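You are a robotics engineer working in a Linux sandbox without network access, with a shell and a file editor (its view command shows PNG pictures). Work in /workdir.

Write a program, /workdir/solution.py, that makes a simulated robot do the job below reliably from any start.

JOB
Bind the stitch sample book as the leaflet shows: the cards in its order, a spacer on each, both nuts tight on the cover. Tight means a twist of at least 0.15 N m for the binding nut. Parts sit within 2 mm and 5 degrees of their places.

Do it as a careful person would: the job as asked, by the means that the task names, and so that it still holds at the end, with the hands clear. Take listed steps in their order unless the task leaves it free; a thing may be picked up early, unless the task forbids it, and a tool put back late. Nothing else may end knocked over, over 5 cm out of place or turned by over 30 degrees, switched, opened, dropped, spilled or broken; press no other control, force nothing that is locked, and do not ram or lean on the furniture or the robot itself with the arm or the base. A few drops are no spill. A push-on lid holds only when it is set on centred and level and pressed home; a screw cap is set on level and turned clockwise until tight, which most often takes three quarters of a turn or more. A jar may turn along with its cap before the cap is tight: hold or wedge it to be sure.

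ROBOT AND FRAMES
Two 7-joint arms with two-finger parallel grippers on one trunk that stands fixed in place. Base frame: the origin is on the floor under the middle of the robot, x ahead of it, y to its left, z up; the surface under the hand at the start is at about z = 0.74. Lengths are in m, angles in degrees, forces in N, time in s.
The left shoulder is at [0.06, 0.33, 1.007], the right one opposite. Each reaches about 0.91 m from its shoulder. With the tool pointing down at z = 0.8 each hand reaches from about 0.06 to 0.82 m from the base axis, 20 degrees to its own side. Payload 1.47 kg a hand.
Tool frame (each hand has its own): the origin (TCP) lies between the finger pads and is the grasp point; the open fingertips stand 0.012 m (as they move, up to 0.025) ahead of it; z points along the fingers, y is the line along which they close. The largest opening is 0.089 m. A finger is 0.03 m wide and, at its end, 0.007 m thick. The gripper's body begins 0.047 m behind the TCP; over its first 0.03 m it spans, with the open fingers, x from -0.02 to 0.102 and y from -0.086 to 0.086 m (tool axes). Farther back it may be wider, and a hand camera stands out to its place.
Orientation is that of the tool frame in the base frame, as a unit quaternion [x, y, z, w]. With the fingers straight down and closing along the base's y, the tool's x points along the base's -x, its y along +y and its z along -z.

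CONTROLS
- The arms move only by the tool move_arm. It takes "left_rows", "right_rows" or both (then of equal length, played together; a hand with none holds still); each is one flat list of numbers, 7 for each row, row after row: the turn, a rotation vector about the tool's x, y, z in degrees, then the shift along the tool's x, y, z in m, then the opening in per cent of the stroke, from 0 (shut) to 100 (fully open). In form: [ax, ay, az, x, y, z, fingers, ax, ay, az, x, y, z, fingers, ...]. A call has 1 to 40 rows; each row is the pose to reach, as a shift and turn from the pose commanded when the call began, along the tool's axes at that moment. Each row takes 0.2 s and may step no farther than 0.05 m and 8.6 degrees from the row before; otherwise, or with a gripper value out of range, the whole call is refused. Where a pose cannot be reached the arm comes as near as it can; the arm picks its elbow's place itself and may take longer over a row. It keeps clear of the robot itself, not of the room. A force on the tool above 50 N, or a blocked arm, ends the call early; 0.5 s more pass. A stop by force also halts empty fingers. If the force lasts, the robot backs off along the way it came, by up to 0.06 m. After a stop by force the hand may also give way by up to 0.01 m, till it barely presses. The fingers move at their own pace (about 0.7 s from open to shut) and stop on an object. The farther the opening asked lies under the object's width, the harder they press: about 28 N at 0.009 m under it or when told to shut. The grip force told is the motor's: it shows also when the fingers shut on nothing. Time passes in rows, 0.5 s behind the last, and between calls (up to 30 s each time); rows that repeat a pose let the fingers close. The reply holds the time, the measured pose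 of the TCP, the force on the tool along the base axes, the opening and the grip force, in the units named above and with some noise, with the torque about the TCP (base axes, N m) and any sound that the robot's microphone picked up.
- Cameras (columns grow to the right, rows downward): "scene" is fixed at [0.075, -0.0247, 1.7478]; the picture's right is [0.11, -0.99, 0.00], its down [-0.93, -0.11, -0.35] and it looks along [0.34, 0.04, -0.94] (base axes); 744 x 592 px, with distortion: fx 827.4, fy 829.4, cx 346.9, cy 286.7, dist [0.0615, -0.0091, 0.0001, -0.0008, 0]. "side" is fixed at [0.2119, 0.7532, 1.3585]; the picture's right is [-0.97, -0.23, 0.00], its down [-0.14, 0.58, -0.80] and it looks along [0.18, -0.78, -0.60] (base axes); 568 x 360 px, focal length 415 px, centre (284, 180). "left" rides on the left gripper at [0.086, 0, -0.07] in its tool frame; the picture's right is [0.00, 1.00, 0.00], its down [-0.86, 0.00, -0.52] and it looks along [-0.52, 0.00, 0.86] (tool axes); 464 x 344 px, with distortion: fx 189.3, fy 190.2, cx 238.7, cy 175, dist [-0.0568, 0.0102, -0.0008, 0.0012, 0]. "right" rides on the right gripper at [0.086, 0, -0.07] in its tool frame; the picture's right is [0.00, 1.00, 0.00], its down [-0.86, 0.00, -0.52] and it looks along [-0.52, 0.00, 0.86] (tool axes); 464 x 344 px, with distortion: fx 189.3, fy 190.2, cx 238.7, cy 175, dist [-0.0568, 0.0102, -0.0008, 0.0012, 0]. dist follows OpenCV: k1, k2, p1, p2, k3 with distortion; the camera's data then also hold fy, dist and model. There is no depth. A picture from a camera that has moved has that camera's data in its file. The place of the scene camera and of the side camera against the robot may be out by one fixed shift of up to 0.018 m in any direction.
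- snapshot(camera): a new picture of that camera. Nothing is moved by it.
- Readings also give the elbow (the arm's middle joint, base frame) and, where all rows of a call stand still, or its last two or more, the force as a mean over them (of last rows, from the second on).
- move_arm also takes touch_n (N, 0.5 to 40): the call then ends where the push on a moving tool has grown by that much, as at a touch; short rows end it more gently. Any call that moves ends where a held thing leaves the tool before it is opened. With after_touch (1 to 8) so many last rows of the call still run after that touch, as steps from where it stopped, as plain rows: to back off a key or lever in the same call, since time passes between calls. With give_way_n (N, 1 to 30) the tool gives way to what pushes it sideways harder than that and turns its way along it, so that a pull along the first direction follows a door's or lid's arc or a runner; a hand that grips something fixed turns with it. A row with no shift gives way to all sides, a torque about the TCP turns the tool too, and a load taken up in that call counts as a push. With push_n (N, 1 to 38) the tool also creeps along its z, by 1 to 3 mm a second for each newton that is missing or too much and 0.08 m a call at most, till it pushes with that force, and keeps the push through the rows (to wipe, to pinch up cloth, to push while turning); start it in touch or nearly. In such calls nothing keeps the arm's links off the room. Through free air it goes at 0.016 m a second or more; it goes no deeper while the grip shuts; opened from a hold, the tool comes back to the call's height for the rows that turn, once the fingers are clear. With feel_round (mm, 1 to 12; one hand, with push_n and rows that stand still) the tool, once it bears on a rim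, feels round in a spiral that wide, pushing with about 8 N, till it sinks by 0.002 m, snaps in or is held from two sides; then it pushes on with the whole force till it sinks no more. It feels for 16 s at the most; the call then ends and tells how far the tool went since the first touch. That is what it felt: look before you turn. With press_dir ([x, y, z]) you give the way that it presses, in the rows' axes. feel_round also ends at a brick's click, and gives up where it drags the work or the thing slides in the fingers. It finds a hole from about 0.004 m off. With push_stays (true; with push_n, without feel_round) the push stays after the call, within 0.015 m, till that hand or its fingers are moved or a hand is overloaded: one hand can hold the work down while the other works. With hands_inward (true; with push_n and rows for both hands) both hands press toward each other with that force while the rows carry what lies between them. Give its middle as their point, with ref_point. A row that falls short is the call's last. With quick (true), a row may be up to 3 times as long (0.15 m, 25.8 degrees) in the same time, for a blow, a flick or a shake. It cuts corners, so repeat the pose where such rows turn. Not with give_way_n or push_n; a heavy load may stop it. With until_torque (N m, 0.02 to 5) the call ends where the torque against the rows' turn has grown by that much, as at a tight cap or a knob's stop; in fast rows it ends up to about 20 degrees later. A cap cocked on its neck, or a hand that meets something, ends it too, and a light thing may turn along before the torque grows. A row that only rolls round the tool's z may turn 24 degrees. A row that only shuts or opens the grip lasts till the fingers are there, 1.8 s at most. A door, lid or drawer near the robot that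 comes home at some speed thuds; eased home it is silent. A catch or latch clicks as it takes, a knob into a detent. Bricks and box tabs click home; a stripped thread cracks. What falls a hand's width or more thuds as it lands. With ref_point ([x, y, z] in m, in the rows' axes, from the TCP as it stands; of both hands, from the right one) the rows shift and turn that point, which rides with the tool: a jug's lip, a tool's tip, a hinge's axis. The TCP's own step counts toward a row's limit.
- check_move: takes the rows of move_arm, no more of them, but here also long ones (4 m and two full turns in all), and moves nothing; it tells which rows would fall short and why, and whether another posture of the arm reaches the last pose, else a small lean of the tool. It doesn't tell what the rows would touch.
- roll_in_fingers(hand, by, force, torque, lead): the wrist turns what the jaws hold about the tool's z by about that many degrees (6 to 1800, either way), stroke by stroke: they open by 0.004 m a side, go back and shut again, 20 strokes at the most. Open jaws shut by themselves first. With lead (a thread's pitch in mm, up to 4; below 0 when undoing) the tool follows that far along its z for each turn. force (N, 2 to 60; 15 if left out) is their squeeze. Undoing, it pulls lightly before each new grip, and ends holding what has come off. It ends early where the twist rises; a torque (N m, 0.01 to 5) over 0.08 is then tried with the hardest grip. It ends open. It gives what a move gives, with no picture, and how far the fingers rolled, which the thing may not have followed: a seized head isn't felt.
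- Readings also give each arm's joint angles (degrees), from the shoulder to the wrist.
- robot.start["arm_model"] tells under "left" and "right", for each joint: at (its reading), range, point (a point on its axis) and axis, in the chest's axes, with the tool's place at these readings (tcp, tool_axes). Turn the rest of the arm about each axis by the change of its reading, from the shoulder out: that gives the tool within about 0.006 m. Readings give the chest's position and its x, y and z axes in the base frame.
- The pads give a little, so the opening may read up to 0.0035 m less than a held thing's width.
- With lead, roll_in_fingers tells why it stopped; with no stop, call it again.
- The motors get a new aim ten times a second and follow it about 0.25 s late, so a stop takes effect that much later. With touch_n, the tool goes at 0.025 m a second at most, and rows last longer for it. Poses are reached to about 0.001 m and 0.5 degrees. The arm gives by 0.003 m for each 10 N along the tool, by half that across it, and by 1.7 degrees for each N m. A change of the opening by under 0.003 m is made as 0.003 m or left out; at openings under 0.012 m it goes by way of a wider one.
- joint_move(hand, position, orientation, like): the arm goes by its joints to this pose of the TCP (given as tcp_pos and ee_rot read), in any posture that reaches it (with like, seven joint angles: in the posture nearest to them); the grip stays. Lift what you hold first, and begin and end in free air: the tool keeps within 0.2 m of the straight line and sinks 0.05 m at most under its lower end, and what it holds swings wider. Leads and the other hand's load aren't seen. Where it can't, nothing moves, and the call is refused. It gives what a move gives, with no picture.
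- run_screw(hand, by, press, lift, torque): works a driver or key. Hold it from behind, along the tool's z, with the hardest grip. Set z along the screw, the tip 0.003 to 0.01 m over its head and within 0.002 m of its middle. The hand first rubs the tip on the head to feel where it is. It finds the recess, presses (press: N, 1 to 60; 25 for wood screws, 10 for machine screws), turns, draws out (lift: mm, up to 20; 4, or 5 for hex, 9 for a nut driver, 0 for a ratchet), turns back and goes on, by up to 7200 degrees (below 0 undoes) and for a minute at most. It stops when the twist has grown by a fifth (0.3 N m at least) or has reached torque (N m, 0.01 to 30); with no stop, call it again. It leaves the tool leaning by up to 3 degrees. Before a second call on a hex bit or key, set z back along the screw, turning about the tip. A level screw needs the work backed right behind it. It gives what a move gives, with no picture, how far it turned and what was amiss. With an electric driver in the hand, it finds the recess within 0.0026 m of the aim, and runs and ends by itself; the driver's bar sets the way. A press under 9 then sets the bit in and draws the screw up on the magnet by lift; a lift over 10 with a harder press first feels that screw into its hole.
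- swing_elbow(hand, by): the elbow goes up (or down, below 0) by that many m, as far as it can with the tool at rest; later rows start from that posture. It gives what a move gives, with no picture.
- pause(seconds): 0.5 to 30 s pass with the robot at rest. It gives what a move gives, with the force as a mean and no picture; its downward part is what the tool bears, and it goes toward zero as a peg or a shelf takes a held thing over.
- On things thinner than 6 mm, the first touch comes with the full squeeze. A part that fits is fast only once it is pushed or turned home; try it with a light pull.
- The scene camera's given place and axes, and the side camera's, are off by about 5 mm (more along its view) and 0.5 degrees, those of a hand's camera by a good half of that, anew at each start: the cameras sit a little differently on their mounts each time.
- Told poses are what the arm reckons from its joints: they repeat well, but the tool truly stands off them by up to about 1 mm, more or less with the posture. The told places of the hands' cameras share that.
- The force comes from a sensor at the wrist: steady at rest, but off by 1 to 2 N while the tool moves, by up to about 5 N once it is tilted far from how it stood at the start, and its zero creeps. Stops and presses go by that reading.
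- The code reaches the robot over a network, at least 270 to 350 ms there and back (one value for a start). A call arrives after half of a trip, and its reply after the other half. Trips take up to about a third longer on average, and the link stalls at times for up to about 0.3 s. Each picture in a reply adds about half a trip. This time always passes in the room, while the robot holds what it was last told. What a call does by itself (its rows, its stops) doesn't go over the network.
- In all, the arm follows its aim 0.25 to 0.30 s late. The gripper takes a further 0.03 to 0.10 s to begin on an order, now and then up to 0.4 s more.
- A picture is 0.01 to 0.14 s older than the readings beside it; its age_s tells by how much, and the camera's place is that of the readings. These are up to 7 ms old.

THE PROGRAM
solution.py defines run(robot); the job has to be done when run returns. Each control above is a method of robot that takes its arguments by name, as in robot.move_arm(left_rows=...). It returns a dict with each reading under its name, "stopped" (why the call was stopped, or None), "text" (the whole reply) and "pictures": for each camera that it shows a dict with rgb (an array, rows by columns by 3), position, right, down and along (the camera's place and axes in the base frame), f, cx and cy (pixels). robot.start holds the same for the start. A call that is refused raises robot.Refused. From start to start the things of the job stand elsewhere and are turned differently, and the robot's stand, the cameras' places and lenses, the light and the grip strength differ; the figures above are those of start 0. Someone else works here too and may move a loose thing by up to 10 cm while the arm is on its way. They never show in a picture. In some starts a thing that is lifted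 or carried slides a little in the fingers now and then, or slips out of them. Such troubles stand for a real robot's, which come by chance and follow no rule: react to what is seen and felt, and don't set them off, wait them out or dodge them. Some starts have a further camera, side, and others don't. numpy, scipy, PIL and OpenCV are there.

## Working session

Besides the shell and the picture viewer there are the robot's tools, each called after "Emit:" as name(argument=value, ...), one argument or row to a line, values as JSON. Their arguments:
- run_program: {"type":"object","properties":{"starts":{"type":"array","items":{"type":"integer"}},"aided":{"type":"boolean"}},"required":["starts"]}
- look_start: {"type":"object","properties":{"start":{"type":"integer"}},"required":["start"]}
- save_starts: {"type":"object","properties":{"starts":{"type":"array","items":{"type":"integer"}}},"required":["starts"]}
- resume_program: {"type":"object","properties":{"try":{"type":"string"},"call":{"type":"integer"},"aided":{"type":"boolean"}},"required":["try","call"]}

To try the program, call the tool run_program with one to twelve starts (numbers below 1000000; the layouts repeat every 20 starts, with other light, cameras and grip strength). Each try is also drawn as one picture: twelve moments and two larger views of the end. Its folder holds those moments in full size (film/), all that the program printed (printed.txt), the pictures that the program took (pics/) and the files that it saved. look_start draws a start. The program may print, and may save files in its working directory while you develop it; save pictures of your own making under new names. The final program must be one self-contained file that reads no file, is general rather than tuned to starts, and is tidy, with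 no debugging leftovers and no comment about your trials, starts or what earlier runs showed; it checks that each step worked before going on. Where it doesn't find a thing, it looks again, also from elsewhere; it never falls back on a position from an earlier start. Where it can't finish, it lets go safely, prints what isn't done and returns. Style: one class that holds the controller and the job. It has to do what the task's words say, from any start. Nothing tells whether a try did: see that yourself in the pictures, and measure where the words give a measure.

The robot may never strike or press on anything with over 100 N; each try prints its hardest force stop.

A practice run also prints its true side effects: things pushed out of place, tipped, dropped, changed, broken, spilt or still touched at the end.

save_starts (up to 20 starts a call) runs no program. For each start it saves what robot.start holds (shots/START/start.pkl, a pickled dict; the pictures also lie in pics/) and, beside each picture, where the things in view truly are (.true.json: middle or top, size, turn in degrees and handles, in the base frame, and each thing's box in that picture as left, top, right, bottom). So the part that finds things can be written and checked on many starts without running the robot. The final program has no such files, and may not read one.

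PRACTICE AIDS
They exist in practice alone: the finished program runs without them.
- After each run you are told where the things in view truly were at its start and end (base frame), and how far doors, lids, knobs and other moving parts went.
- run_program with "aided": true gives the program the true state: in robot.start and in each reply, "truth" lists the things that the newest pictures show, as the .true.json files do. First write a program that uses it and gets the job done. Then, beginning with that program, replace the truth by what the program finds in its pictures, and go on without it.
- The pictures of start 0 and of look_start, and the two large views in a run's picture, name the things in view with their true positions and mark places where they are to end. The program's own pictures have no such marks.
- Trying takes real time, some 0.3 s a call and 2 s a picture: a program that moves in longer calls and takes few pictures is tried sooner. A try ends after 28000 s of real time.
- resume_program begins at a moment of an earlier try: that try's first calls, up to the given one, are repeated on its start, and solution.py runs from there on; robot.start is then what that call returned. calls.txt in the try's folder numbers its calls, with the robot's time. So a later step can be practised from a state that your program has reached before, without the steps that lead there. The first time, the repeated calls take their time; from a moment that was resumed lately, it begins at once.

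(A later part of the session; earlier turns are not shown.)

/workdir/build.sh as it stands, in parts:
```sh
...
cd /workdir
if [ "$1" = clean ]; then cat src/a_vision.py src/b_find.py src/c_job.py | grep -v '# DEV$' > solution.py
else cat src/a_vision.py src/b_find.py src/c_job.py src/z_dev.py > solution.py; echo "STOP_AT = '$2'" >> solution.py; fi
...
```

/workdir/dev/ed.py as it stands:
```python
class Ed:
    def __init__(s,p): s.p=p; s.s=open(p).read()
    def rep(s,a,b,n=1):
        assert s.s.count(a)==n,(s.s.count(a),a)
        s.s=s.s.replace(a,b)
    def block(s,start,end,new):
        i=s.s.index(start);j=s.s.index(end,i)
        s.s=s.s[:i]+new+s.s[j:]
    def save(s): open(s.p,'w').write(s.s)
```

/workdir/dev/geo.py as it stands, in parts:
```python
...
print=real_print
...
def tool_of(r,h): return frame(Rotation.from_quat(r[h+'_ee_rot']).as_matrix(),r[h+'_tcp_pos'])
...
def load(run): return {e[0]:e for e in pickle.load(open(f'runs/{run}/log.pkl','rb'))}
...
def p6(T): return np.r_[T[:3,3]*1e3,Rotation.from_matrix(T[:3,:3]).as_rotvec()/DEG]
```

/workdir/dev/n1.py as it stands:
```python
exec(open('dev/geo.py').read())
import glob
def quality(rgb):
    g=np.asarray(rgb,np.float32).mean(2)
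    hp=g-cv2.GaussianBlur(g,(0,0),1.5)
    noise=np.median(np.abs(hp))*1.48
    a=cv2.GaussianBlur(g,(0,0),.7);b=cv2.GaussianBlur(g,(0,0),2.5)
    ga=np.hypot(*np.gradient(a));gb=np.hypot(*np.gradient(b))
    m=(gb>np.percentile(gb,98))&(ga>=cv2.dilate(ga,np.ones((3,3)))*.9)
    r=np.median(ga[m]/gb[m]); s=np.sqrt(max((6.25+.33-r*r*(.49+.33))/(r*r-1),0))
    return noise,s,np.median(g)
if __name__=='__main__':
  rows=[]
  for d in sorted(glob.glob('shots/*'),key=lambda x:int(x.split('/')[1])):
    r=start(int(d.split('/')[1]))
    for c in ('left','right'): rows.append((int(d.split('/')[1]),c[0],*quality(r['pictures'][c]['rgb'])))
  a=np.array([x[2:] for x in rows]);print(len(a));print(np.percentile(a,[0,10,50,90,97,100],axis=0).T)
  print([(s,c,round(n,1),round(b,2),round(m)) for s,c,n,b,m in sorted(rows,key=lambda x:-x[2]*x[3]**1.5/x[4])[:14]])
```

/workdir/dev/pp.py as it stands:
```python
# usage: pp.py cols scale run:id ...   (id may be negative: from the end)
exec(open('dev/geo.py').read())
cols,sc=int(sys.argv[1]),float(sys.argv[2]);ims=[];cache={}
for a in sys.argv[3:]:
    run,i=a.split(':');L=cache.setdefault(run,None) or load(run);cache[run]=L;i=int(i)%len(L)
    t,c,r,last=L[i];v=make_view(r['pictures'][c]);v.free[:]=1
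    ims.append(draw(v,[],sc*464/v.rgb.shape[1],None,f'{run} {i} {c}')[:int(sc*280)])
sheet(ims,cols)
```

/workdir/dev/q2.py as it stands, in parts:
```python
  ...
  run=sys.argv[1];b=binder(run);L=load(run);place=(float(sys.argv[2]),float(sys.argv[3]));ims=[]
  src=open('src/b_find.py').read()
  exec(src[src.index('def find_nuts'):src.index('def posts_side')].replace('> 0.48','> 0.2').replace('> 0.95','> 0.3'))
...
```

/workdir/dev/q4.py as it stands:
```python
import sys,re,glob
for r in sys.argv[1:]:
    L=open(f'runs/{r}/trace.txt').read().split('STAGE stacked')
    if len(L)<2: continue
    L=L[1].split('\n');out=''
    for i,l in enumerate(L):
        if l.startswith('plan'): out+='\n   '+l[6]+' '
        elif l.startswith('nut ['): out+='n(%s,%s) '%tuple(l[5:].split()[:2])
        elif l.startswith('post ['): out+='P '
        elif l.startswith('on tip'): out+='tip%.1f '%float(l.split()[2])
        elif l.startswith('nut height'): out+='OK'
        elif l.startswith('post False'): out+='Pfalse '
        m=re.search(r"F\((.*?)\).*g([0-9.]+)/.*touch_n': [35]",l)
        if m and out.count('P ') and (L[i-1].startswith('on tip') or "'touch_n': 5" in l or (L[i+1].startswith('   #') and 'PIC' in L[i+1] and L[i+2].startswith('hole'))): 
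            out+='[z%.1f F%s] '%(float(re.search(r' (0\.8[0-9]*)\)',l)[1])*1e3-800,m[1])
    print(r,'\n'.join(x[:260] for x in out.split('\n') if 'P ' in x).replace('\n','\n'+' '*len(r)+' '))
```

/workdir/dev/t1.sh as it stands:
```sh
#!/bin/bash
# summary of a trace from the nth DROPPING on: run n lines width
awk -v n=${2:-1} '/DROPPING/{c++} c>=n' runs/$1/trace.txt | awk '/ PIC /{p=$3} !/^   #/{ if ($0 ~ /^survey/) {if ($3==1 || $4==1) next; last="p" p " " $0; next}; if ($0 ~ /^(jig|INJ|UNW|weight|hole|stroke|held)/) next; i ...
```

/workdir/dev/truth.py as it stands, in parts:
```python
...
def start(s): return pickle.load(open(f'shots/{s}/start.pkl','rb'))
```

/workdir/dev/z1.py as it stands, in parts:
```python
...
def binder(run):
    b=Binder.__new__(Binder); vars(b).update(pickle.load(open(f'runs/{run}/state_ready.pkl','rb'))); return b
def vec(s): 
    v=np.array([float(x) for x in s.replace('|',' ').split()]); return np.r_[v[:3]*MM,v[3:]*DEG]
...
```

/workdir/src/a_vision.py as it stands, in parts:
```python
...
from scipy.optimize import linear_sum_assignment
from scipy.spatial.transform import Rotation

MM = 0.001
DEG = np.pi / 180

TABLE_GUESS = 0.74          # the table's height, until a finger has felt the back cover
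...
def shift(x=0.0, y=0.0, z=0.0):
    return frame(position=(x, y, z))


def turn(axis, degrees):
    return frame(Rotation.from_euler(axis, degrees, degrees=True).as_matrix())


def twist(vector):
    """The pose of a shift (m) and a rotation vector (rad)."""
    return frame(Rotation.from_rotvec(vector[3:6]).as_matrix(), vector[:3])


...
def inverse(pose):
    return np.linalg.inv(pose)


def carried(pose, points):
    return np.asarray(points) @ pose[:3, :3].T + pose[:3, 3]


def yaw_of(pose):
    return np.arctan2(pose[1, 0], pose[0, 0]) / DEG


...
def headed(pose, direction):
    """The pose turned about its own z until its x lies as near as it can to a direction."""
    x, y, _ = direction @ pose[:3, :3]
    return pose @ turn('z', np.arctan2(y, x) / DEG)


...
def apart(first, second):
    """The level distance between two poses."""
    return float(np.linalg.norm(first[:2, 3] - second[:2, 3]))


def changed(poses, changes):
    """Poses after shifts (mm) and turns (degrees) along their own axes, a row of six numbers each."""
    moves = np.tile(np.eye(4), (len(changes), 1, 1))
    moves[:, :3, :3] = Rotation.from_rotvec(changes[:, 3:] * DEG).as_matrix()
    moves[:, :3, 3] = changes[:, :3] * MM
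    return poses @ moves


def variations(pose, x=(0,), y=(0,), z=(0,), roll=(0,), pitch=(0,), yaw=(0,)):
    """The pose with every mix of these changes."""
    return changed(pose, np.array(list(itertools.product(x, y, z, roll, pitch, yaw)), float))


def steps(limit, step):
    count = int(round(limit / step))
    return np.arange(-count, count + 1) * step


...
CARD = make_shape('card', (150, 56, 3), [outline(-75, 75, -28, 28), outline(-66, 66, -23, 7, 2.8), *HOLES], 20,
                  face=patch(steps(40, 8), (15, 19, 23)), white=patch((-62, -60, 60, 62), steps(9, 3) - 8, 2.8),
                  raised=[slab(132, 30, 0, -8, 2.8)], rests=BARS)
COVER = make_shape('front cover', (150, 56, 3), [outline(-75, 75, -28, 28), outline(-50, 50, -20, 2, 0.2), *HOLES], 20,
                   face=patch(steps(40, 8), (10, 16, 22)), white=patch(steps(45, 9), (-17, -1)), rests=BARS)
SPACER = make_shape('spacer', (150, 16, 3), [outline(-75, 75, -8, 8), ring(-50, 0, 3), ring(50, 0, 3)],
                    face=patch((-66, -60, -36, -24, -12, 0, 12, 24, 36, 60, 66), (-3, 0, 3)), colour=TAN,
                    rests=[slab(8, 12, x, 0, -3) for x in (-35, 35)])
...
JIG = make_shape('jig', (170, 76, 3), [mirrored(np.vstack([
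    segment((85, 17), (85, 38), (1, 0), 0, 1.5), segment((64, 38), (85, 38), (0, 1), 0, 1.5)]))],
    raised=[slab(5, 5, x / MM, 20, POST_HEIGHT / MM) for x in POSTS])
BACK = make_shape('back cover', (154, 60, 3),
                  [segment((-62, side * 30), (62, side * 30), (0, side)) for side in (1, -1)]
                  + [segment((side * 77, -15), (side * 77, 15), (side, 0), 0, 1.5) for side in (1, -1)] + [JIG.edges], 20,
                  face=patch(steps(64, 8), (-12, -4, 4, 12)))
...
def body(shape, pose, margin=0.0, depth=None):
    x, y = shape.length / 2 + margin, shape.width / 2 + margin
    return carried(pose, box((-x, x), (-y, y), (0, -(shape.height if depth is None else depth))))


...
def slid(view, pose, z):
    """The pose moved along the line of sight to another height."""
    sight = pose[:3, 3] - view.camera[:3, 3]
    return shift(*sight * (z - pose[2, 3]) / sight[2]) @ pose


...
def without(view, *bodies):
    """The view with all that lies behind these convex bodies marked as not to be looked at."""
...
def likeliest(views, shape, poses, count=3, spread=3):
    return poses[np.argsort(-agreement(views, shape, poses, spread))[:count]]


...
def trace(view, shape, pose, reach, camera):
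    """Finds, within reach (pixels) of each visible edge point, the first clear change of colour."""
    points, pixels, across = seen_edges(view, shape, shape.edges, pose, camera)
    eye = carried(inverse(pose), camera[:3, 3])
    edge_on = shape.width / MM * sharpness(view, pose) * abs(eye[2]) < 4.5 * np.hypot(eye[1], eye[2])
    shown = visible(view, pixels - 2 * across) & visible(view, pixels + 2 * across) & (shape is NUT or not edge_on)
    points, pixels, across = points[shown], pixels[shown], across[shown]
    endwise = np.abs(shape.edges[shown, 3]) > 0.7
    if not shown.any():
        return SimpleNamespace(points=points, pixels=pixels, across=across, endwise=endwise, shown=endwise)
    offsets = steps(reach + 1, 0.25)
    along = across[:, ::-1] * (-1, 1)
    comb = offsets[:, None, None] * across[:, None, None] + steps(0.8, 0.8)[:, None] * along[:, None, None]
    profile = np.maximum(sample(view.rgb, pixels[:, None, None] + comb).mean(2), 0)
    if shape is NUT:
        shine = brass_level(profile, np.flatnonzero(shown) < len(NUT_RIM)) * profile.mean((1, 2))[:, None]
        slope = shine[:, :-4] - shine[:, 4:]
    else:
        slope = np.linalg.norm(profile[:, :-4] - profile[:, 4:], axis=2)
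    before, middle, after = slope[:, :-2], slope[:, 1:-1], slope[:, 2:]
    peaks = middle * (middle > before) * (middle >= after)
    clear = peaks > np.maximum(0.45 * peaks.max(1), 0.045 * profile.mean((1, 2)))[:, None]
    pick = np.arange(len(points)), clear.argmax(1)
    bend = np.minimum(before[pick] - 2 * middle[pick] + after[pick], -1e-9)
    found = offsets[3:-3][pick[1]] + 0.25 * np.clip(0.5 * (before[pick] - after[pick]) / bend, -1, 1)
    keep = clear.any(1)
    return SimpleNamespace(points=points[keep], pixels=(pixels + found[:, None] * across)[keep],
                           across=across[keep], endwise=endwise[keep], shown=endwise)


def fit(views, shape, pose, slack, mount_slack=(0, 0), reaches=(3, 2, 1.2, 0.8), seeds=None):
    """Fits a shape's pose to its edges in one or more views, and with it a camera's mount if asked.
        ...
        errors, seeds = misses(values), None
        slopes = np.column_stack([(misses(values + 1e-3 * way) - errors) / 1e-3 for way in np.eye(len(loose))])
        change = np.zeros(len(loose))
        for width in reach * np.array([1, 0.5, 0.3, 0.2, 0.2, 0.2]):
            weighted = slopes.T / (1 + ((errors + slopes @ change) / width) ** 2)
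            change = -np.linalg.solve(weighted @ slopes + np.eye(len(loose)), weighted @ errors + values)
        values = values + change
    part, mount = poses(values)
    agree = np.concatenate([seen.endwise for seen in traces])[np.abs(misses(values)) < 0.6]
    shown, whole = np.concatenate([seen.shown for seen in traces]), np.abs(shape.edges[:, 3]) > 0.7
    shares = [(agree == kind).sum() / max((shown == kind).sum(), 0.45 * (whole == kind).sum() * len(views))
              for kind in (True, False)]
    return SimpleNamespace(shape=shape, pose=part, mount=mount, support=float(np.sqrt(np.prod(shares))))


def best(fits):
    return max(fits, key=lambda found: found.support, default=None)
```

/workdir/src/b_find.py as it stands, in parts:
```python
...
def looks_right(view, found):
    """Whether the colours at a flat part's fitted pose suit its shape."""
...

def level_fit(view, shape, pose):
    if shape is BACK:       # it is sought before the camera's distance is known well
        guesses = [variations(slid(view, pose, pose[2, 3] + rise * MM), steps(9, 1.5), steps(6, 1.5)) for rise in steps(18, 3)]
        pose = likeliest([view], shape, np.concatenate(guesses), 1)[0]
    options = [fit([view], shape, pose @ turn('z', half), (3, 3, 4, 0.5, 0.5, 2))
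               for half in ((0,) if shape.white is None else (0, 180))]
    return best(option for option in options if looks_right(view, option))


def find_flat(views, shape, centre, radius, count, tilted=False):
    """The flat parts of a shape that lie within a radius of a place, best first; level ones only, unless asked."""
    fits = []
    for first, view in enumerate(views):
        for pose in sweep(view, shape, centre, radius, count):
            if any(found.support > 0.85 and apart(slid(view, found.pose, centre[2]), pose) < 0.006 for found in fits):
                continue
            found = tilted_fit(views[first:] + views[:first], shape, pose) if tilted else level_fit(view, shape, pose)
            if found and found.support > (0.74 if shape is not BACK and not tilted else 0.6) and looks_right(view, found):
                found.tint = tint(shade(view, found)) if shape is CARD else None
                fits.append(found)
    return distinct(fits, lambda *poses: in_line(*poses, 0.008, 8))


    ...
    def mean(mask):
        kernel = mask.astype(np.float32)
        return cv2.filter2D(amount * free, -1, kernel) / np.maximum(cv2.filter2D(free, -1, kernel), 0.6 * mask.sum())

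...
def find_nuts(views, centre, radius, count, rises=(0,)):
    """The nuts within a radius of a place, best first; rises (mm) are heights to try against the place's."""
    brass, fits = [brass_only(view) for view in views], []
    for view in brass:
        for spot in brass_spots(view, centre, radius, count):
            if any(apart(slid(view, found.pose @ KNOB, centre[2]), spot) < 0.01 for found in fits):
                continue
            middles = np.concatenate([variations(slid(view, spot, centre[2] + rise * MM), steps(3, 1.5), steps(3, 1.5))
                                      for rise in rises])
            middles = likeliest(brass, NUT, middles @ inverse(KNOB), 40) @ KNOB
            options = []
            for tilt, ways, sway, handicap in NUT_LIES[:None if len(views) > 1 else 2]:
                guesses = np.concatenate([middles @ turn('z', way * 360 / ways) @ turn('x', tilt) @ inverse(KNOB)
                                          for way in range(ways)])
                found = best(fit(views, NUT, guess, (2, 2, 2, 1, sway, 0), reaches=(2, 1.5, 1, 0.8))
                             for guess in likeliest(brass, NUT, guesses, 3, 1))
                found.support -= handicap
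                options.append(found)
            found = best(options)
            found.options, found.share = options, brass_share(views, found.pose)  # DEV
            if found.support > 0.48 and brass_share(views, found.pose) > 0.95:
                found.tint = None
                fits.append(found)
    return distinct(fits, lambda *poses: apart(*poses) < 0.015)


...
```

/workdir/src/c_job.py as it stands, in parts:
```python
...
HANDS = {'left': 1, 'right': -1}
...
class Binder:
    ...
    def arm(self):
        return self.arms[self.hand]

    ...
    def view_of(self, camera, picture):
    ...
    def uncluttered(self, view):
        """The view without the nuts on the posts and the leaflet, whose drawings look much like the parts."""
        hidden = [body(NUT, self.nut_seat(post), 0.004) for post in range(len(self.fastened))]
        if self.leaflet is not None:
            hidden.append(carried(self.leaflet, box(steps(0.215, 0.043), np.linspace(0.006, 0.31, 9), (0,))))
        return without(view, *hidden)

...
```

```bash
cd /workdir; cat > dev/bench_make.py <<'EOF'
# cases for the flat-part fits: neat close looks, held parts, jig sightings
exec(open('dev/z1.py').read().split("if __name__")[0])
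exec(open('dev/n1.py').read().split('\n',1)[1].split("if __name__")[0])
cases=[];rng=np.random.default_rng(1)
SH={s.name:s for s in (CARD,COVER,SPACER)}
def degrade(rgb,q):
    n,s,m=q;rgb=np.asarray(rgb,np.float32)*min(1,78/m)
    extra=np.sqrt(max(1.25**2-s*s,0.01))
    rgb=cv2.GaussianBlur(rgb,(0,0),extra)
    return np.clip(rgb+rng.normal(0,1,rgb.shape[:2])[...,None]*2.6+rng.normal(0,1,rgb.shape)*2.2,0,255).astype(np.uint8)
for f in sorted(glob.glob('runs/017_*/trace.txt')+['runs/018_start2/trace.txt','runs/018_start0/trace.txt','runs/018_start8/trace.txt']):
    run=f.split('/')[1]
    try: b=binder(run)
    except Exception: continue
    s=int(run.split('start')[1]);q={c:quality(start(s)['pictures'][c]['rgb']) for c in HANDS}
    L=load(run);lines=open(f).read().split('STAGE ready')[1].split('\n');layer=0
    for i,l in enumerate(lines):
        m=re.search(r'PIC (\d+)',l)
        if m: pic=int(m[1])
        if l.startswith('pressed'): layer=int(l.split()[1])+1
        kind=None
        if l.startswith('plan') and ' True False ' in l and re.match(r'survey [a-z ]+ 1 ',lines[i-1]):
            shape=SH[re.match(r'survey ([a-z ]+) 1',lines[i-1])[1]]
            t,c,r,last=L[pic];tool=tool_of(last,c)
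            pose=min((twist(vec(x)) for x in re.findall(r'\[(.*?)\]',lines[i-1])),key=lambda p:apart(p,tool));kind='neat'
        if l.startswith('held') and lines[i+1].startswith('jig') and float(l.split('[')[0].split()[-1])>.6:
            shape=SH[re.match(r'held ([a-z ]+) ',l)[1]];pose=twist(vec(re.findall(r'\[(.*?)\]',l)[1]));kind='held'
        if kind:
            t,c,r,last=L[pic];b.readings=last;b.hand=c;b.book=b.arm.book
            v=b.view_of(c,r['pictures'][c]);v=b.uncluttered(v) if kind=='neat' else v
            v.rgb=v.rgb.astype(np.uint8)
            cases.append(dict(run=run,pic=pic,kind=kind,shape=shape.name,pose=pose,view=v,bad=degrade(v.rgb,q[c]),book=b.book,layer=layer))
pickle.dump(cases,open('v/cases.pkl','wb'));print(len(cases),sum(c['kind']=='neat' for c in cases))
print(quality(cases[0]['bad']),quality(cases[50]['bad']),quality(load('018_start2')[22][2]['pictures']['left']['rgb']))
x=load('018_start2')[22][2]['pictures']['left']['rgb'][20:60,200:300].astype(float);x-=cv2.GaussianBlur(x,(0,0),4);print(np.cov(x.reshape(-1,3).T),np.corrcoef(x[:,1:].ravel(),x[:,:-1].ravel())[0,1])
EOF
python3 dev/bench_make.py
cat > dev/bench.py <<'EOF'
exec(open('dev/geo.py').read())
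from multiprocessing import Pool
cv2.setNumThreads(1)
for a in sys.argv[1:]: exec(a)
cases=pickle.load(open('v/cases.pkl','rb'));SH={s.name:s for s in (CARD,COVER,SPACER)}
def one(k):
    c=cases[k];shape=SH[c['shape']];out=[];rng=np.random.default_rng(k)
    for rgb in (c['view'].rgb,c['bad']):
        v=SimpleNamespace(**{**vars(c['view']),'rgb':rgb.astype(np.float32),'maps':{}})
        if c['kind']=='neat':
            fs=find_flat([v],shape,(*c['pose'][:2,3]+rng.normal(0,.004,2),c['book'][2,3]+.008),.13,6)
            f=min(fs,key=lambda f:apart(f.pose,c['pose']),default=None)
            odd=sum(abs(g.pose[2,3]-c['book'][2,3]-.009)>.004 and apart(g.pose,c['book'])>.03 for g in fs)
            if f is None or apart(f.pose,c['pose'])>.02: out.append([0,*[np.nan]*4,odd]);continue
            e=p6(inverse(c['pose'])@headed(f.pose,c['pose'][:3,0]));out.append([f.support,e[0],e[1],(f.pose[2,3]-c['book'][2,3]-.009)*1e3,(yaw_of(f.pose)-yaw_of(c['pose'])+90)%180-90,odd])
        else:
            g=changed(c['pose'],rng.normal(0,(.7,.2,.5,.1,.3,.1),(1,6)))[0]
            f=fit([v],shape,g,(2,1,1,.5 if shape is SPACER else 1.5,2,1),reaches=(2,1.5,1,.8));e=p6(inverse(c['pose'])@f.pose)
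            h=(c['layer']+1)*.003
            w=without(v,body(shape,c['pose'],.001),body(CARD,c['book']@shift(z=h),.001,h))
            j=best(fit([w],JIG,g,(2,2,2,0,0,.15),reaches=(1.5,1.2,.8)) for g in (c['book'],*likeliest([w],JIG,variations(c['book'],steps(4.5,1.5),steps(4.5,1.5),steps(4,1)))))
            k2=fit([w],JIG,c['book'],(.3,.3,0,0,0,.05),reaches=(2,1.2,.8))
            out.append([f.support,*e[[0,1,2,5]],0,j.support,*p6(inverse(c['book'])@j.pose)[:2],*p6(inverse(c['book'])@k2.pose)[:2]])
    return out
with Pool(2) as p: R=p.map(one,range(len(cases)))
for kind in ('neat','held'):
  for name in SH:
    ks=[k for k,c in enumerate(cases) if c['kind']==kind and c['shape']==name];a=np.array([R[k] for k in ks])
    for i in (0,1):
        x=a[:,i];s=f'{kind} {name[:5]:5} {"bad " if i else "real"} n{len(x)} miss{(x[:,0]==0).sum()} odd{x[:,5].sum():.0f} sup{np.percentile(x[x[:,0]>0,0],[0,10,50])} rms{np.sqrt(np.nanmean(x[:,1:5]**2,0))} max{np.nanmax(np.abs(x[:,1:5]),0)}'
        if kind=='held': s+=f' jig{np.percentile(x[:,6],[0,10,50])} far{((np.hypot(x[:,7],x[:,8])>1.2)&(x[:,6]>.6)).sum()} {np.sqrt((x[:,9:]**2).mean(0))}'
        print(s)
EOF
time python3 dev/bench.py
```

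```text
325 139
(np.float32(3.0741403), np.float32(1.2447573), np.float32(62.0)) (np.float32(3.1795237), np.float32(1.1184169), np.float32(65.666664)) (np.float32(2.3005028), np.float32(1.1096125), np.float32(79.666664))
[[ 6.98  6.74  5.74]
 [ 6.74 13.44  5.83]
 [ 5.74  5.83  6.93]] 0.6214551623388036
neat card  real n65 miss3 odd1 sup[0.87 0.92 0.98] rms[0.03 0.03 0.32 0.  ] max[0.05 0.05 0.85 0.01]Traceback (most recent call last):
  File "/workdir/dev/bench.py", line 30, in <module>
    x=a[:,i];s=f'{kind} {name[:5]:5} {"bad " if i else "real"} n{len(x)} miss{(x[:,0]==0).sum()} odd{x[:,5].sum():.0f} sup{np.percentile(x[x[:,0]>0,0],[0,10,50])} rms{np.sqrt(np.nanmean(x[:,1:5]**2,0))} max{np.nanmax(np.abs(x[:,1:5]),0)}'
                                                                                                                           ~~~~~~~~~~~~~^^^^^^^^^^^^^^^^^^^^^^^^^
    return _quantile_unchecked(
        a, q, axis, out, overwrite_input, method, keepdims, weights)
    return _ureduce(a,
                    func=_quantile_ureduce_func,
    ...<5 lines>...
                    overwrite_input=overwrite_input,
                    method=method)
    r = func(a, **kwargs)
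    result = _quantile(arr,
                       quantiles=q,
    ...<2 lines>...
                       out=out,
                       weights=wgt)
    slices_having_nans = np.isnan(arr[-1, ...])
                                  ~~~^^^^^^^^^
IndexError: index -1 is out of bounds for axis 0 with size 0

real	0m38.532s
user	1m11.876s
sys	0m3.761s
```

```bash
cd /workdir; python3 - <<'EOF'
import sys; sys.path.insert(0,'dev')
from ed import Ed
e=Ed('dev/bench_make.py')
e.rep("return np.clip(rgb+rng.normal(0,1,rgb.shape[:2])[...,None]*2.6+rng.normal(0,1,rgb.shape)*2.2,0,255).astype(np.uint8)",
"g=lambda shape,s:(lambda x:x/x.std())(cv2.GaussianBlur(rng.normal(0,1,shape),(0,0),s))\n    return np.clip(rgb+g(rgb.shape[:2],.6)[...,None]*2.9+g(rgb.shape,1.2)*1.4+.5,0,255).astype(np.uint8)")
e.rep("min(1,78/m)","min(1,85/m)"); e.rep("1.25**2","1.2**2")
e.save()
e=Ed('dev/bench.py')
e.rep("x=a[:,i];s=","x=a[:,i]\n        if not x[:,0].any(): print(kind,name,i,'all missed');continue\n        s=")
e.save()
EOF
python3 dev/bench_make.py | head -2;  python3 dev/bench.py
```

```text
325 139
(np.float32(2.8360925), np.float32(1.1876401), np.float32(68.0)) (np.float32(2.960463), np.float32(1.0573312), np.float32(72.333336)) (np.float32(2.3005028), np.float32(1.1096125), np.float32(79.666664))
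neat card  real n65 miss3 odd1 sup[0.87 0.92 0.98] rms[0.03 0.03 0.32 0.  ] max[0.05 0.05 0.85 0.01]
neat card  bad  n65 miss33 odd0 sup[0.74 0.75 0.78] rms[0.15 0.06 0.34 0.06] max[0.35 0.14 0.89 0.16]
neat front real n12 miss0 odd0 sup[0.82 0.83 0.92] rms[0.03 0.02 0.36 0.01] max[0.05 0.05 0.55 0.01]
neat front cover 1 all missed
neat space real n62 miss0 odd0 sup[0.86 0.91 0.99] rms[0.03 0.03 0.37 0.  ] max[0.07 0.05 0.93 0.01]
neat space bad  n62 miss43 odd0 sup[0.74 0.75 0.77] rms[0.21 0.07 0.81 0.07] max[0.51 0.12 1.8  0.12]
held card  real n107 miss0 odd0 sup[0.59 0.62 0.78] rms[0.2  0.04 0.19 0.03] max[1.79 0.13 1.07 0.14] jig[0.15 0.66 0.82] far5 [0.14 0.1 ]
held card  bad  n107 miss0 odd0 sup[0.46 0.51 0.6 ] rms[0.5  0.12 0.65 0.08] max[2.79 0.25 1.37 0.21] jig[0.09 0.49 0.58] far0 [0.11 0.07]
held front real n12 miss0 odd0 sup[0.84 0.89 0.94] rms[0.03 0.03 0.08 0.01] max[0.08 0.05 0.21 0.02] jig[0.69 0.71 0.75] far0 [0.14 0.08]
held front bad  n12 miss0 odd0 sup[0.62 0.62 0.68] rms[0.12 0.05 0.25 0.06] max[0.22 0.09 0.63 0.11] jig[0.34 0.39 0.47] far0 [0.09 0.07]
held space real n67 miss0 odd0 sup[0.78 0.81 0.88] rms[0.11 0.03 0.25 0.02] max[0.42 0.07 0.77 0.04] jig[0.69 0.82 1.  ] far0 [0.17 0.09]
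held space bad  n67 miss0 odd0 sup[0.43 0.48 0.58] rms[0.63 0.17 0.49 0.18] max[2.39 0.58 1.49 0.65] jig[0.41 0.51 0.64] far0 [0.11 0.08]
```

```bash
cd /workdir; cp -r src src_v3; python3 - <<'EOF'
import sys; sys.path.insert(0,'dev')
from ed import Ed
e=Ed('src/a_vision.py')
e.rep("""        slope = np.linalg.norm(profile[:, :-4] - profile[:, 4:], axis=2)
""","""        edges = shape.edges[shown]
        neighbours = (cdist(edges[:, :3], edges[:, :3]) < BLEND) * (edges[:, 3:] @ edges[:, 3:].T > 0.8) * (cdist(pixels, pixels) < BLENDPX)
        profile = np.tensordot(neighbours / neighbours.sum(1, keepdims=True), profile, 1)
        slope = np.linalg.norm(profile[:, :-4] - profile[:, 4:], axis=2)
""")
e.rep("from scipy.spatial.transform","from scipy.spatial.distance import cdist\nfrom scipy.spatial.transform")
e.rep("steps(0.8, 0.8)[:, None]","steps(COMB, 0.8)[:, None]")
e.rep("0.045 * profile","FLOOR * profile")
e.rep("MM = 0.001\n","MM = 0.001\nBLEND, BLENDPX, COMB, FLOOR = 0.0065, 100, 0.8, 0.045\n")
e.save()
EOF
for a in "BLEND=.0065" "BLEND=.01;COMB=1.6" "BLEND=.0065;COMB=1.6;FLOOR=.03"; do echo $a; python3 dev/bench.py "$a" | cut -c1-170; done
```

```text
BLEND=.0065
neat card  real n65 miss6 odd2 sup[0.89 0.97 0.99] rms[0.03 0.03 0.32 0.02] max[0.07 0.08 0.89 0.04]
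neat card  bad  n65 miss9 odd0 sup[0.83 0.85 0.92] rms[0.09 0.06 0.36 0.05] max[0.25 0.16 1.12 0.18]
neat front real n12 miss0 odd0 sup[0.83 0.91 0.95] rms[0.07 0.03 0.36 0.02] max[0.15 0.05 0.52 0.03]
neat front bad  n12 miss7 odd0 sup[0.76 0.76 0.8 ] rms[0.22 0.09 0.62 0.08] max[0.45 0.14 1.02 0.14]
neat space real n62 miss0 odd0 sup[0.85 0.93 1.  ] rms[0.03 0.03 0.37 0.01] max[0.08 0.06 0.93 0.03]
neat space bad  n62 miss2 odd0 sup[0.76 0.8  0.89] rms[0.18 0.07 0.74 0.08] max[0.64 0.16 1.89 0.21]
held card  real n107 miss0 odd0 sup[0.56 0.69 0.82] rms[0.14 0.05 0.32 0.05] max[0.95 0.15 0.91 0.18] jig[0.21 0.76 0.87] far7 [0.16 0.13]
held card  bad  n107 miss0 odd0 sup[0.56 0.65 0.73] rms[0.21 0.08 0.37 0.08] max[1.66 0.22 1.06 0.21] jig[0.2  0.69 0.82] far8 [0.17 0.12]
held front real n12 miss0 odd0 sup[0.86 0.89 0.96] rms[0.04 0.03 0.08 0.01] max[0.08 0.06 0.21 0.03] jig[0.69 0.72 0.76] far0 [0.14 0.08]
held front bad  n12 miss0 odd0 sup[0.8  0.81 0.86] rms[0.18 0.04 0.19 0.04] max[0.52 0.08 0.48 0.07] jig[0.63 0.64 0.72] far0 [0.09 0.09]
held space real n67 miss0 odd0 sup[0.76 0.86 0.9 ] rms[0.23 0.04 0.25 0.03] max[1.56 0.1  0.82 0.16] jig[0.75 0.82 1.  ] far0 [0.17 0.09]
held space bad  n67 miss0 odd0 sup[0.51 0.68 0.76] rms[0.26 0.15 0.4  0.15] max[0.92 0.6  1.18 0.6 ] jig[0.61 0.75 0.87] far0 [0.15 0.11]
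BLEND=.01;COMB=1.6
neat card  real n65 miss7 odd11 sup[0.76 0.96 0.99] rms[0.11 0.51 1.06 0.04] max[0.79 3.82 6.04 0.2 ]
neat card  bad  n65 miss11 odd0 sup[0.77 0.87 0.94] rms[0.09 0.07 0.83 0.08] max[0.23 0.35 3.3  0.41]
neat front real n12 miss0 odd0 sup[0.85 0.91 0.96] rms[0.16 0.14 0.8  0.04] max[0.29 0.31 1.13 0.1 ]
neat front bad  n12 miss3 odd0 sup[0.74 0.79 0.83] rms[0.29 0.12 0.75 0.12] max[0.59 0.19 1.26 0.29]
neat space real n62 miss0 odd0 sup[0.85 0.9  0.99] rms[0.04 0.03 0.39 0.01] max[0.1  0.06 0.88 0.04]
neat space bad  n62 miss2 odd0 sup[0.75 0.8  0.9 ] rms[0.33 0.07 0.88 0.07] max[1.63 0.17 2.4  0.17]
held card  real n107 miss0 odd0 sup[0.63 0.72 0.83] rms[0.23 0.06 0.41 0.05] max[2.19 0.16 0.91 0.18] jig[0.21 0.77 0.87] far8 [0.17 0.13]
held card  bad  n107 miss0 odd0 sup[0.58 0.69 0.77] rms[0.19 0.09 0.43 0.08] max[1.58 0.26 1.23 0.21] jig[0.21 0.76 0.87] far10 [0.19 0.13]
held front real n12 miss0 odd0 sup[0.8  0.86 0.9 ] rms[0.1  0.07 0.27 0.06] max[0.18 0.18 0.48 0.1 ] jig[0.69 0.72 0.76] far0 [0.15 0.08]
held front bad  n12 miss0 odd0 sup[0.77 0.8  0.84] rms[0.32 0.06 0.44 0.11] max[0.65 0.13 0.65 0.2 ] jig[0.6  0.63 0.75] far0 [0.1 0.1]
held space real n67 miss0 odd0 sup[0.7  0.87 0.91] rms[0.24 0.05 0.25 0.04] max[1.57 0.15 0.85 0.2 ] jig[0.75 0.88 1.  ] far0 [0.17 0.1 ]
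held space bad  n67 miss0 odd0 sup[0.52 0.72 0.8 ] rms[0.37 0.14 0.4  0.15] max[2.13 0.63 1.15 0.66] jig[0.68 0.82 0.96] far0 [0.17 0.13]
BLEND=.0065;COMB=1.6;FLOOR=.03
neat card  real n65 miss8 odd3 sup[0.89 0.96 0.99] rms[0.03 0.04 0.32 0.02] max[0.07 0.08 0.9  0.04]
neat card  bad  n65 miss9 odd0 sup[0.82 0.85 0.93] rms[0.09 0.06 0.36 0.05] max[0.25 0.15 1.07 0.15]
neat front real n12 miss0 odd0 sup[0.85 0.91 0.96] rms[0.07 0.03 0.35 0.02] max[0.14 0.04 0.52 0.03]
neat front bad  n12 miss5 odd0 sup[0.75 0.75 0.79] rms[0.18 0.07 0.57 0.09] max[0.45 0.12 1.03 0.16]
neat space real n62 miss0 odd0 sup[0.85 0.9  0.99] rms[0.04 0.03 0.39 0.01] max[0.11 0.05 0.88 0.04]
neat space bad  n62 miss1 odd0 sup[0.74 0.79 0.88] rms[0.19 0.07 0.76 0.07] max[0.67 0.16 1.85 0.17]
held card  real n107 miss0 odd0 sup[0.56 0.69 0.83] rms[0.16 0.05 0.32 0.05] max[1.11 0.16 0.97 0.19] jig[0.21 0.76 0.87] far6 [0.16 0.13]
held card  bad  n107 miss0 odd0 sup[0.55 0.65 0.75] rms[0.26 0.08 0.36 0.08] max[1.68 0.21 1.12 0.21] jig[0.19 0.69 0.82] far9 [0.17 0.12]
held front real n12 miss0 odd0 sup[0.87 0.89 0.97] rms[0.05 0.03 0.08 0.01] max[0.08 0.05 0.21 0.03] jig[0.69 0.72 0.76] far0 [0.14 0.08]
held front bad  n12 miss0 odd0 sup[0.8  0.82 0.87] rms[0.24 0.04 0.22 0.03] max[0.52 0.07 0.47 0.09] jig[0.6  0.63 0.73] far0 [0.09 0.1 ]
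held space real n67 miss0 odd0 sup[0.76 0.86 0.9 ] rms[0.24 0.04 0.26 0.04] max[1.59 0.15 0.84 0.17] jig[0.75 0.82 1.  ] far0 [0.17 0.09]
held space bad  n67 miss0 odd0 sup[0.45 0.69 0.79] rms[0.34 0.14 0.4  0.14] max[2.16 0.64 1.17 0.66] jig[0.61 0.77 0.89] far0 [0.15 0.11]
```

```bash
cd /workdir; python3 - <<'EOF'
import sys; sys.path.insert(0,'dev')
from ed import Ed
e=Ed('src/b_find.py')
e.block("def level_fit","def find_flat",'''def level_fit(view, shape, pose):
    if shape is BACK:       # it is sought before the camera's distance is known well
        guesses = [variations(slid(view, pose, pose[2, 3] + rise * MM), steps(9, 1.5), steps(6, 1.5)) for rise in steps(18, 3)]
        pose = likeliest([view], shape, np.concatenate(guesses), 1)[0]
    options = []
    for half in (0,) if shape.white is None else (0, 180):
        guess = likeliest([view], shape, variations(pose @ turn('z', half), steps(5, 1), steps(4, 1), yaw=steps(1.5, 1.5)), 1, SPREAD)[0]
        options.append(fit([view], shape, guess, (3, 3, 4, 0.5, 0.5, 2), reaches=REACHES))
    return best(option for option in options if looks_right(view, option))


''')
e.save()
e=Ed('src/a_vision.py')
e.rep("MM = 0.001\n","MM = 0.001\nSPREAD, REACHES = 1, (3, 2, 1.2, 0.8)\n")
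e.save()
e=Ed('dev/bench.py')
e.rep("def one(k):","cases=[c for c in cases if c['kind'] in KINDS]\ndef one(k):");e.rep("for a in sys.argv","KINDS=('neat','held')\nfor a in sys.argv");e.rep("for kind in ('neat','held'):","for kind in KINDS:")
e.rep("        print(s)","        print(s,[(cases[k]['run'][2:],cases[k]['pic']) for k,y in zip(ks,x) if y[0]==0][:3])")
e.save()
EOF
for a in "" "REACHES=(2,1.5,1,.8)" "SPREAD=3;REACHES=(2,1.5,1,.8)"; do echo $a; python3 dev/bench.py "KINDS=['neat']" "$a" | cut -c1-190; done
```

```text
neat card  real n65 miss0 odd2 sup[0.9  0.95 0.99] rms[0.03 0.03 0.31 0.02] max[0.07 0.08 0.89 0.06] []
neat card  bad  n65 miss0 odd0 sup[0.82 0.86 0.92] rms[0.09 0.06 0.35 0.06] max[0.24 0.16 1.13 0.25] []
neat front real n12 miss0 odd0 sup[0.82 0.91 0.95] rms[0.07 0.02 0.36 0.02] max[0.14 0.04 0.52 0.04] []
neat front bad  n12 miss6 odd0 sup[0.75 0.75 0.79] rms[0.2  0.08 0.59 0.08] max[0.44 0.14 1.   0.13] [('7_start11', 38), ('7_start12', 42), ('7_start13', 37)]
neat space real n62 miss0 odd0 sup[0.85 0.94 1.  ] rms[0.03 0.03 0.37 0.01] max[0.09 0.06 0.94 0.03] []
neat space bad  n62 miss4 odd0 sup[0.78 0.81 0.88] rms[0.17 0.07 0.72 0.08] max[0.62 0.17 1.9  0.22] [('7_start15', 39), ('7_start4', 20), ('7_start7', 36)]
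REACHES=(2,1.5,1,.8)
neat card  real n65 miss0 odd0 sup[0.9  0.95 0.99] rms[0.03 0.03 0.31 0.02] max[0.07 0.08 0.88 0.06] []
neat card  bad  n65 miss0 odd0 sup[0.83 0.86 0.92] rms[0.09 0.06 0.35 0.06] max[0.24 0.15 1.13 0.25] []
neat front real n12 miss0 odd0 sup[0.83 0.91 0.95] rms[0.07 0.02 0.36 0.02] max[0.14 0.04 0.52 0.03] []
neat front bad  n12 miss5 odd0 sup[0.75 0.75 0.77] rms[0.18 0.07 0.56 0.1 ] max[0.44 0.14 0.98 0.18] [('7_start11', 38), ('7_start12', 42), ('7_start13', 37)]
neat space real n62 miss0 odd0 sup[0.88 0.94 1.  ] rms[0.03 0.03 0.37 0.01] max[0.09 0.06 0.94 0.03] []
neat space bad  n62 miss3 odd0 sup[0.75 0.82 0.88] rms[0.18 0.07 0.72 0.08] max[0.62 0.19 1.78 0.2 ] [('7_start15', 39), ('7_start7', 36), ('8_start8', 58)]
SPREAD=3;REACHES=(2,1.5,1,.8)
neat card  real n65 miss0 odd1 sup[0.89 0.95 0.99] rms[0.03 0.03 0.31 0.02] max[0.07 0.08 0.88 0.06] []
neat card  bad  n65 miss0 odd0 sup[0.82 0.86 0.92] rms[0.09 0.06 0.35 0.06] max[0.24 0.15 1.14 0.25] []
neat front real n12 miss0 odd0 sup[0.83 0.91 0.95] rms[0.07 0.03 0.36 0.02] max[0.15 0.05 0.52 0.03] []
neat front bad  n12 miss6 odd0 sup[0.75 0.75 0.78] rms[0.2  0.07 0.58 0.08] max[0.44 0.14 0.98 0.12] [('7_start11', 38), ('7_start12', 42), ('7_start13', 37)]
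neat space real n62 miss0 odd1 sup[0.88 0.94 1.  ] rms[0.03 0.03 0.37 0.01] max[0.09 0.06 0.94 0.03] []
neat space bad  n62 miss3 odd0 sup[0.75 0.82 0.89] rms[0.18 0.07 0.73 0.08] max[0.61 0.19 1.78 0.2 ] [('7_start15', 39), ('7_start7', 36), ('8_start8', 58)]
```

```bash
cd /workdir; python3 - <<'EOF'
import sys; sys.path.insert(0,'dev')
from ed import Ed
e=Ed('src/b_find.py')
e.rep("(0.74 if shape","(LEAST if shape")
e.rep("1, SPREAD)","1, 1)");e.rep("REACHES","(2, 1.5, 1, 0.8)")
e.save()
e=Ed('src/a_vision.py')
e.rep("SPREAD, REACHES = 1, (3, 2, 1.2, 0.8)","LEAST, TOL = 0.74, 0.6")
e.rep("(values)) < 0.6]","(values)) < TOL]")
e.save()
EOF
cat > dev/bench2.py <<'EOF'
# supports of right and wrong level fits in start pictures and close looks
exec(open('dev/geo.py').read())
from multiprocessing import Pool
cv2.setNumThreads(1)
LEAST=0.45
for a in sys.argv[1:]: exec(a)
cases=[c for c in pickle.load(open('v/cases.pkl','rb')) if c['kind']=='neat'][::2];SH={s.name:s for s in (CARD,COVER,SPACER)}
def right(f,book):
    x,y,z=carried(inverse(book),f.pose[:3,3])
    if f.shape is SPACER: ok=abs(y+.143)<.003 and abs((x+.0275)%.055-.0275)<.003 and abs(z-.009)<.003
    else: ok=abs(abs(x)-.285)<.003 and abs((y+.075+.05)%.1-.05)<.003 and abs(z-.009)<.003
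    return 1 if ok else 2 if abs(x)<.003 and abs(y-(.02 if f.shape is SPACER else 0))<.003 else 0
def one(k):
    c=cases[k];out=[]
    for i,rgb in enumerate((c['view'].rgb,c['bad'])):
        v=SimpleNamespace(**{**vars(c['view']),'rgb':rgb.astype(np.float32),'maps':{}})
        for shape in SH.values():
            for f in find_flat([v],shape,(*c['pose'][:2,3],c['book'][2,3]+.008),.13,6):
                out.append((shape.name,i,right(f,c['book']),f.support,apart(f.pose,c['pose'])<.01,c['run'][2:],c['pic'],p6(inverse(c['book'])@f.pose)[:3].round()))
    return out
with Pool(2) as p: R=sum(p.map(one,range(len(cases))),[])
for n in SH:
    for i in (0,1):
        t=sorted(r[3] for r in R if r[:3]==(n,i,1) and r[4]);w=sorted([r for r in R if r[:3]==(n,i,0)],key=lambda r:-r[3])
        print(n,i,'target',len(t),np.array(t[:4]),'wrong',len(w),[(round(r[3],2),r[5],r[6],r[7].tolist()) for r in w[:3]])
EOF
python3 dev/bench2.py; python3 dev/bench2.py TOL=0.8
```

```text
card 0 target 32 [0.89 0.94 0.95 0.95] wrong 46 [(1.0, '7_start19', 29, [-286.0, -72.0, 9.0]), (0.97, '7_start19', 17, [-285.0, 28.0, 9.0]), (0.73, '8_start0', 17, [-285.0, -78.0, 3.0])]
card 1 target 33 [0.83 0.84 0.85 0.85] wrong 42 [(0.81, '7_start19', 17, [-284.0, -72.0, 11.0]), (0.63, '7_start12', 23, [295.0, 3.0, 6.0]), (0.62, '7_start9', 23, [20.0, -159.0, 7.0])]
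front cover 0 target 11 [0.64 0.69 0.7  0.7 ] wrong 14 [(0.64, '7_start7', 9, [294.0, -196.0, 6.0]), (0.61, '8_start8', 71, [285.0, -92.0, 9.0]), (0.54, '8_start0', 7, [290.0, -197.0, 9.0])]
front cover 1 target 7 [0.67 0.68 0.74 0.75] wrong 17 [(0.7, '7_start12', 7, [294.0, -197.0, 7.0]), (0.66, '8_start0', 7, [294.0, -197.0, 7.0]), (0.62, '7_start7', 9, [291.0, -196.0, 6.0])]
spacer 0 target 30 [0.97 0.98 0.99 0.99] wrong 74 [(1.0, '7_start4', 36, [32.0, -110.0, 0.0]), (0.68, '8_start0', 33, [-234.0, -273.0, 7.0]), (0.64, '7_start7', 9, [230.0, -269.0, 11.0])]
spacer 1 target 30 [0.78 0.81 0.83 0.83] wrong 126 [(0.93, '7_start4', 36, [33.0, -110.0, -1.0]), (0.77, '7_start12', 7, [310.0, -85.0, 4.0]), (0.68, '7_start4', 11, [56.0, -160.0, 11.0])]
card 0 target 32 [0.94 0.95 0.97 0.97] wrong 54 [(1.0, '7_start19', 29, [-286.0, -72.0, 9.0]), (0.98, '7_start19', 17, [-285.0, 28.0, 9.0]), (0.74, '8_start0', 17, [-285.0, -78.0, 3.0])]
card 1 target 33 [0.9  0.9  0.91 0.93] wrong 55 [(0.86, '7_start19', 17, [-284.0, -72.0, 11.0]), (0.71, '7_start9', 23, [20.0, -159.0, 7.0]), (0.7, '7_start12', 23, [295.0, 3.0, 6.0])]
front cover 0 target 11 [0.64 0.7  0.7  0.7 ] wrong 16 [(0.69, '8_start8', 71, [285.0, -92.0, 9.0]), (0.66, '7_start7', 9, [294.0, -196.0, 6.0]), (0.64, '8_start8', 7, [294.0, -196.0, 8.0])]
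front cover 1 target 7 [0.78 0.8  0.81 0.81] wrong 21 [(0.76, '7_start12', 7, [294.0, -197.0, 7.0]), (0.72, '7_start7', 9, [291.0, -196.0, 6.0]), (0.72, '8_start0', 7, [294.0, -197.0, 7.0])]
spacer 0 target 30 [1. 1. 1. 1.] wrong 101 [(1.0, '7_start4', 36, [32.0, -110.0, 0.0]), (0.73, '7_start12', 7, [310.0, -85.0, 4.0]), (0.7, '7_start1', 7, [228.0, -273.0, 6.0])]
spacer 1 target 30 [0.8  0.81 0.87 0.9 ] wrong 205 [(0.94, '7_start4', 36, [33.0, -110.0, -1.0]), (0.79, '7_start12', 7, [310.0, -85.0, 4.0]), (0.73, '7_start13', 34, [-1.0, -70.0, 6.0])]
```

```bash
cd /workdir; python3 - <<'EOF'
import sys; sys.path.insert(0,'dev')
from ed import Ed
e=Ed('src/b_find.py')
e.rep("(LEAST if shape","(0.73 if shape")
e.save()
e=Ed('src/a_vision.py')
e.rep("LEAST, TOL = 0.74, 0.6\n","");e.rep("< TOL]","< 0.6]")
e.rep("BLEND, BLENDPX, COMB, FLOOR = 0.0065, 100, 0.8, 0.045\n","")
e.rep("steps(COMB, 0.8)","steps(0.8, 0.8)");e.rep("FLOOR * profile","0.045 * profile")
e.rep("""        edges = shape.edges[shown]
        neighbours = (cdist(edges[:, :3], edges[:, :3]) < BLEND) * (edges[:, 3:] @ edges[:, 3:].T > 0.8) * (cdist(pixels, pixels) < BLENDPX)
        profile = np.tensordot(neighbours / neighbours.sum(1, keepdims=True), profile, 1)
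""","""        outward = shape.edges[shown, 3:]
        neighbours = (cdist(points, points) < 0.0065) & (outward @ outward.T > 0.8)
        profile = np.tensordot(neighbours / neighbours.sum(1, keepdims=True), profile, 1)      # evens out the grain
""")
e.save()
EOF
grep -n "DROPPING 2[01]" runs/018_start[08]/trace.txt; n=$(grep -c DROPPING runs/018_start8/trace.txt); dev/t1.sh 018_start8 $n 40 140; python3 dev/q4.py 018_start0 018_start8 | cut -c1-200 | head
```

```text
runs/018_start0/trace.txt:467:DROPPING 20 t711
runs/018_start8/trace.txt:579:DROPPING 20 t913
runs/018_start8/trace.txt:663:DROPPING 21 t1047
DROPPING 21 t1047
   LOST
nut F
plan None <p91 nut 3 ()
plan None <p95 nut 3 ()
plan None <p99 nut 3 ()
plan None <p103 nut 3 ()
plan None <p107 nut 3 ()
plan None <p111 nut 3 ()
plan None <p115 nut 3 ()
plan None <p119 nut 3 ()
plan None <p123 nut 3 ()
plan None <p127 nut 3 ()
plan None <p131 nut 3 ()
plan None <p135 nut 3 ()
plan None <p139 nut 3 ()
plan None <p143 nut 3 ()
plan None <p147 nut 3 ()
Stopped because a nut would not go down its post. Not done: the second nut, trying the first nut again.
wall 1986.2343125343323 epoch 1798150266.7233033
018_start0    r n(-0.7,0.1) n(-0.0,0.0) P tip0.4 OK
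              l n(-0.0,-0.2) n(-0.1,-0.1) P tip0.2 OK
018_start8    r n(-0.8,0.0) n(-0.0,0.1) P tip-0.2 OK
```

```bash
cd /workdir; grep -A3 "PIC 92 \|PIC 96 " runs/018_start8/trace.txt | grep survey | cut -c1-200; python3 dev/pp.py 3 1.1 018_start8:89 018_start8:90 018_start8:91 018_start8:93 018_start8:94 018_start8:95
```

```text
survey nut 1 ((0.85 [621.8 -72.8 759.2 | 0.02 0.01 0.00] 0))
survey nut 1 ((0.85 [621.8 -72.9 759.2 | 0.02 -0.00 0.00] 0))
```

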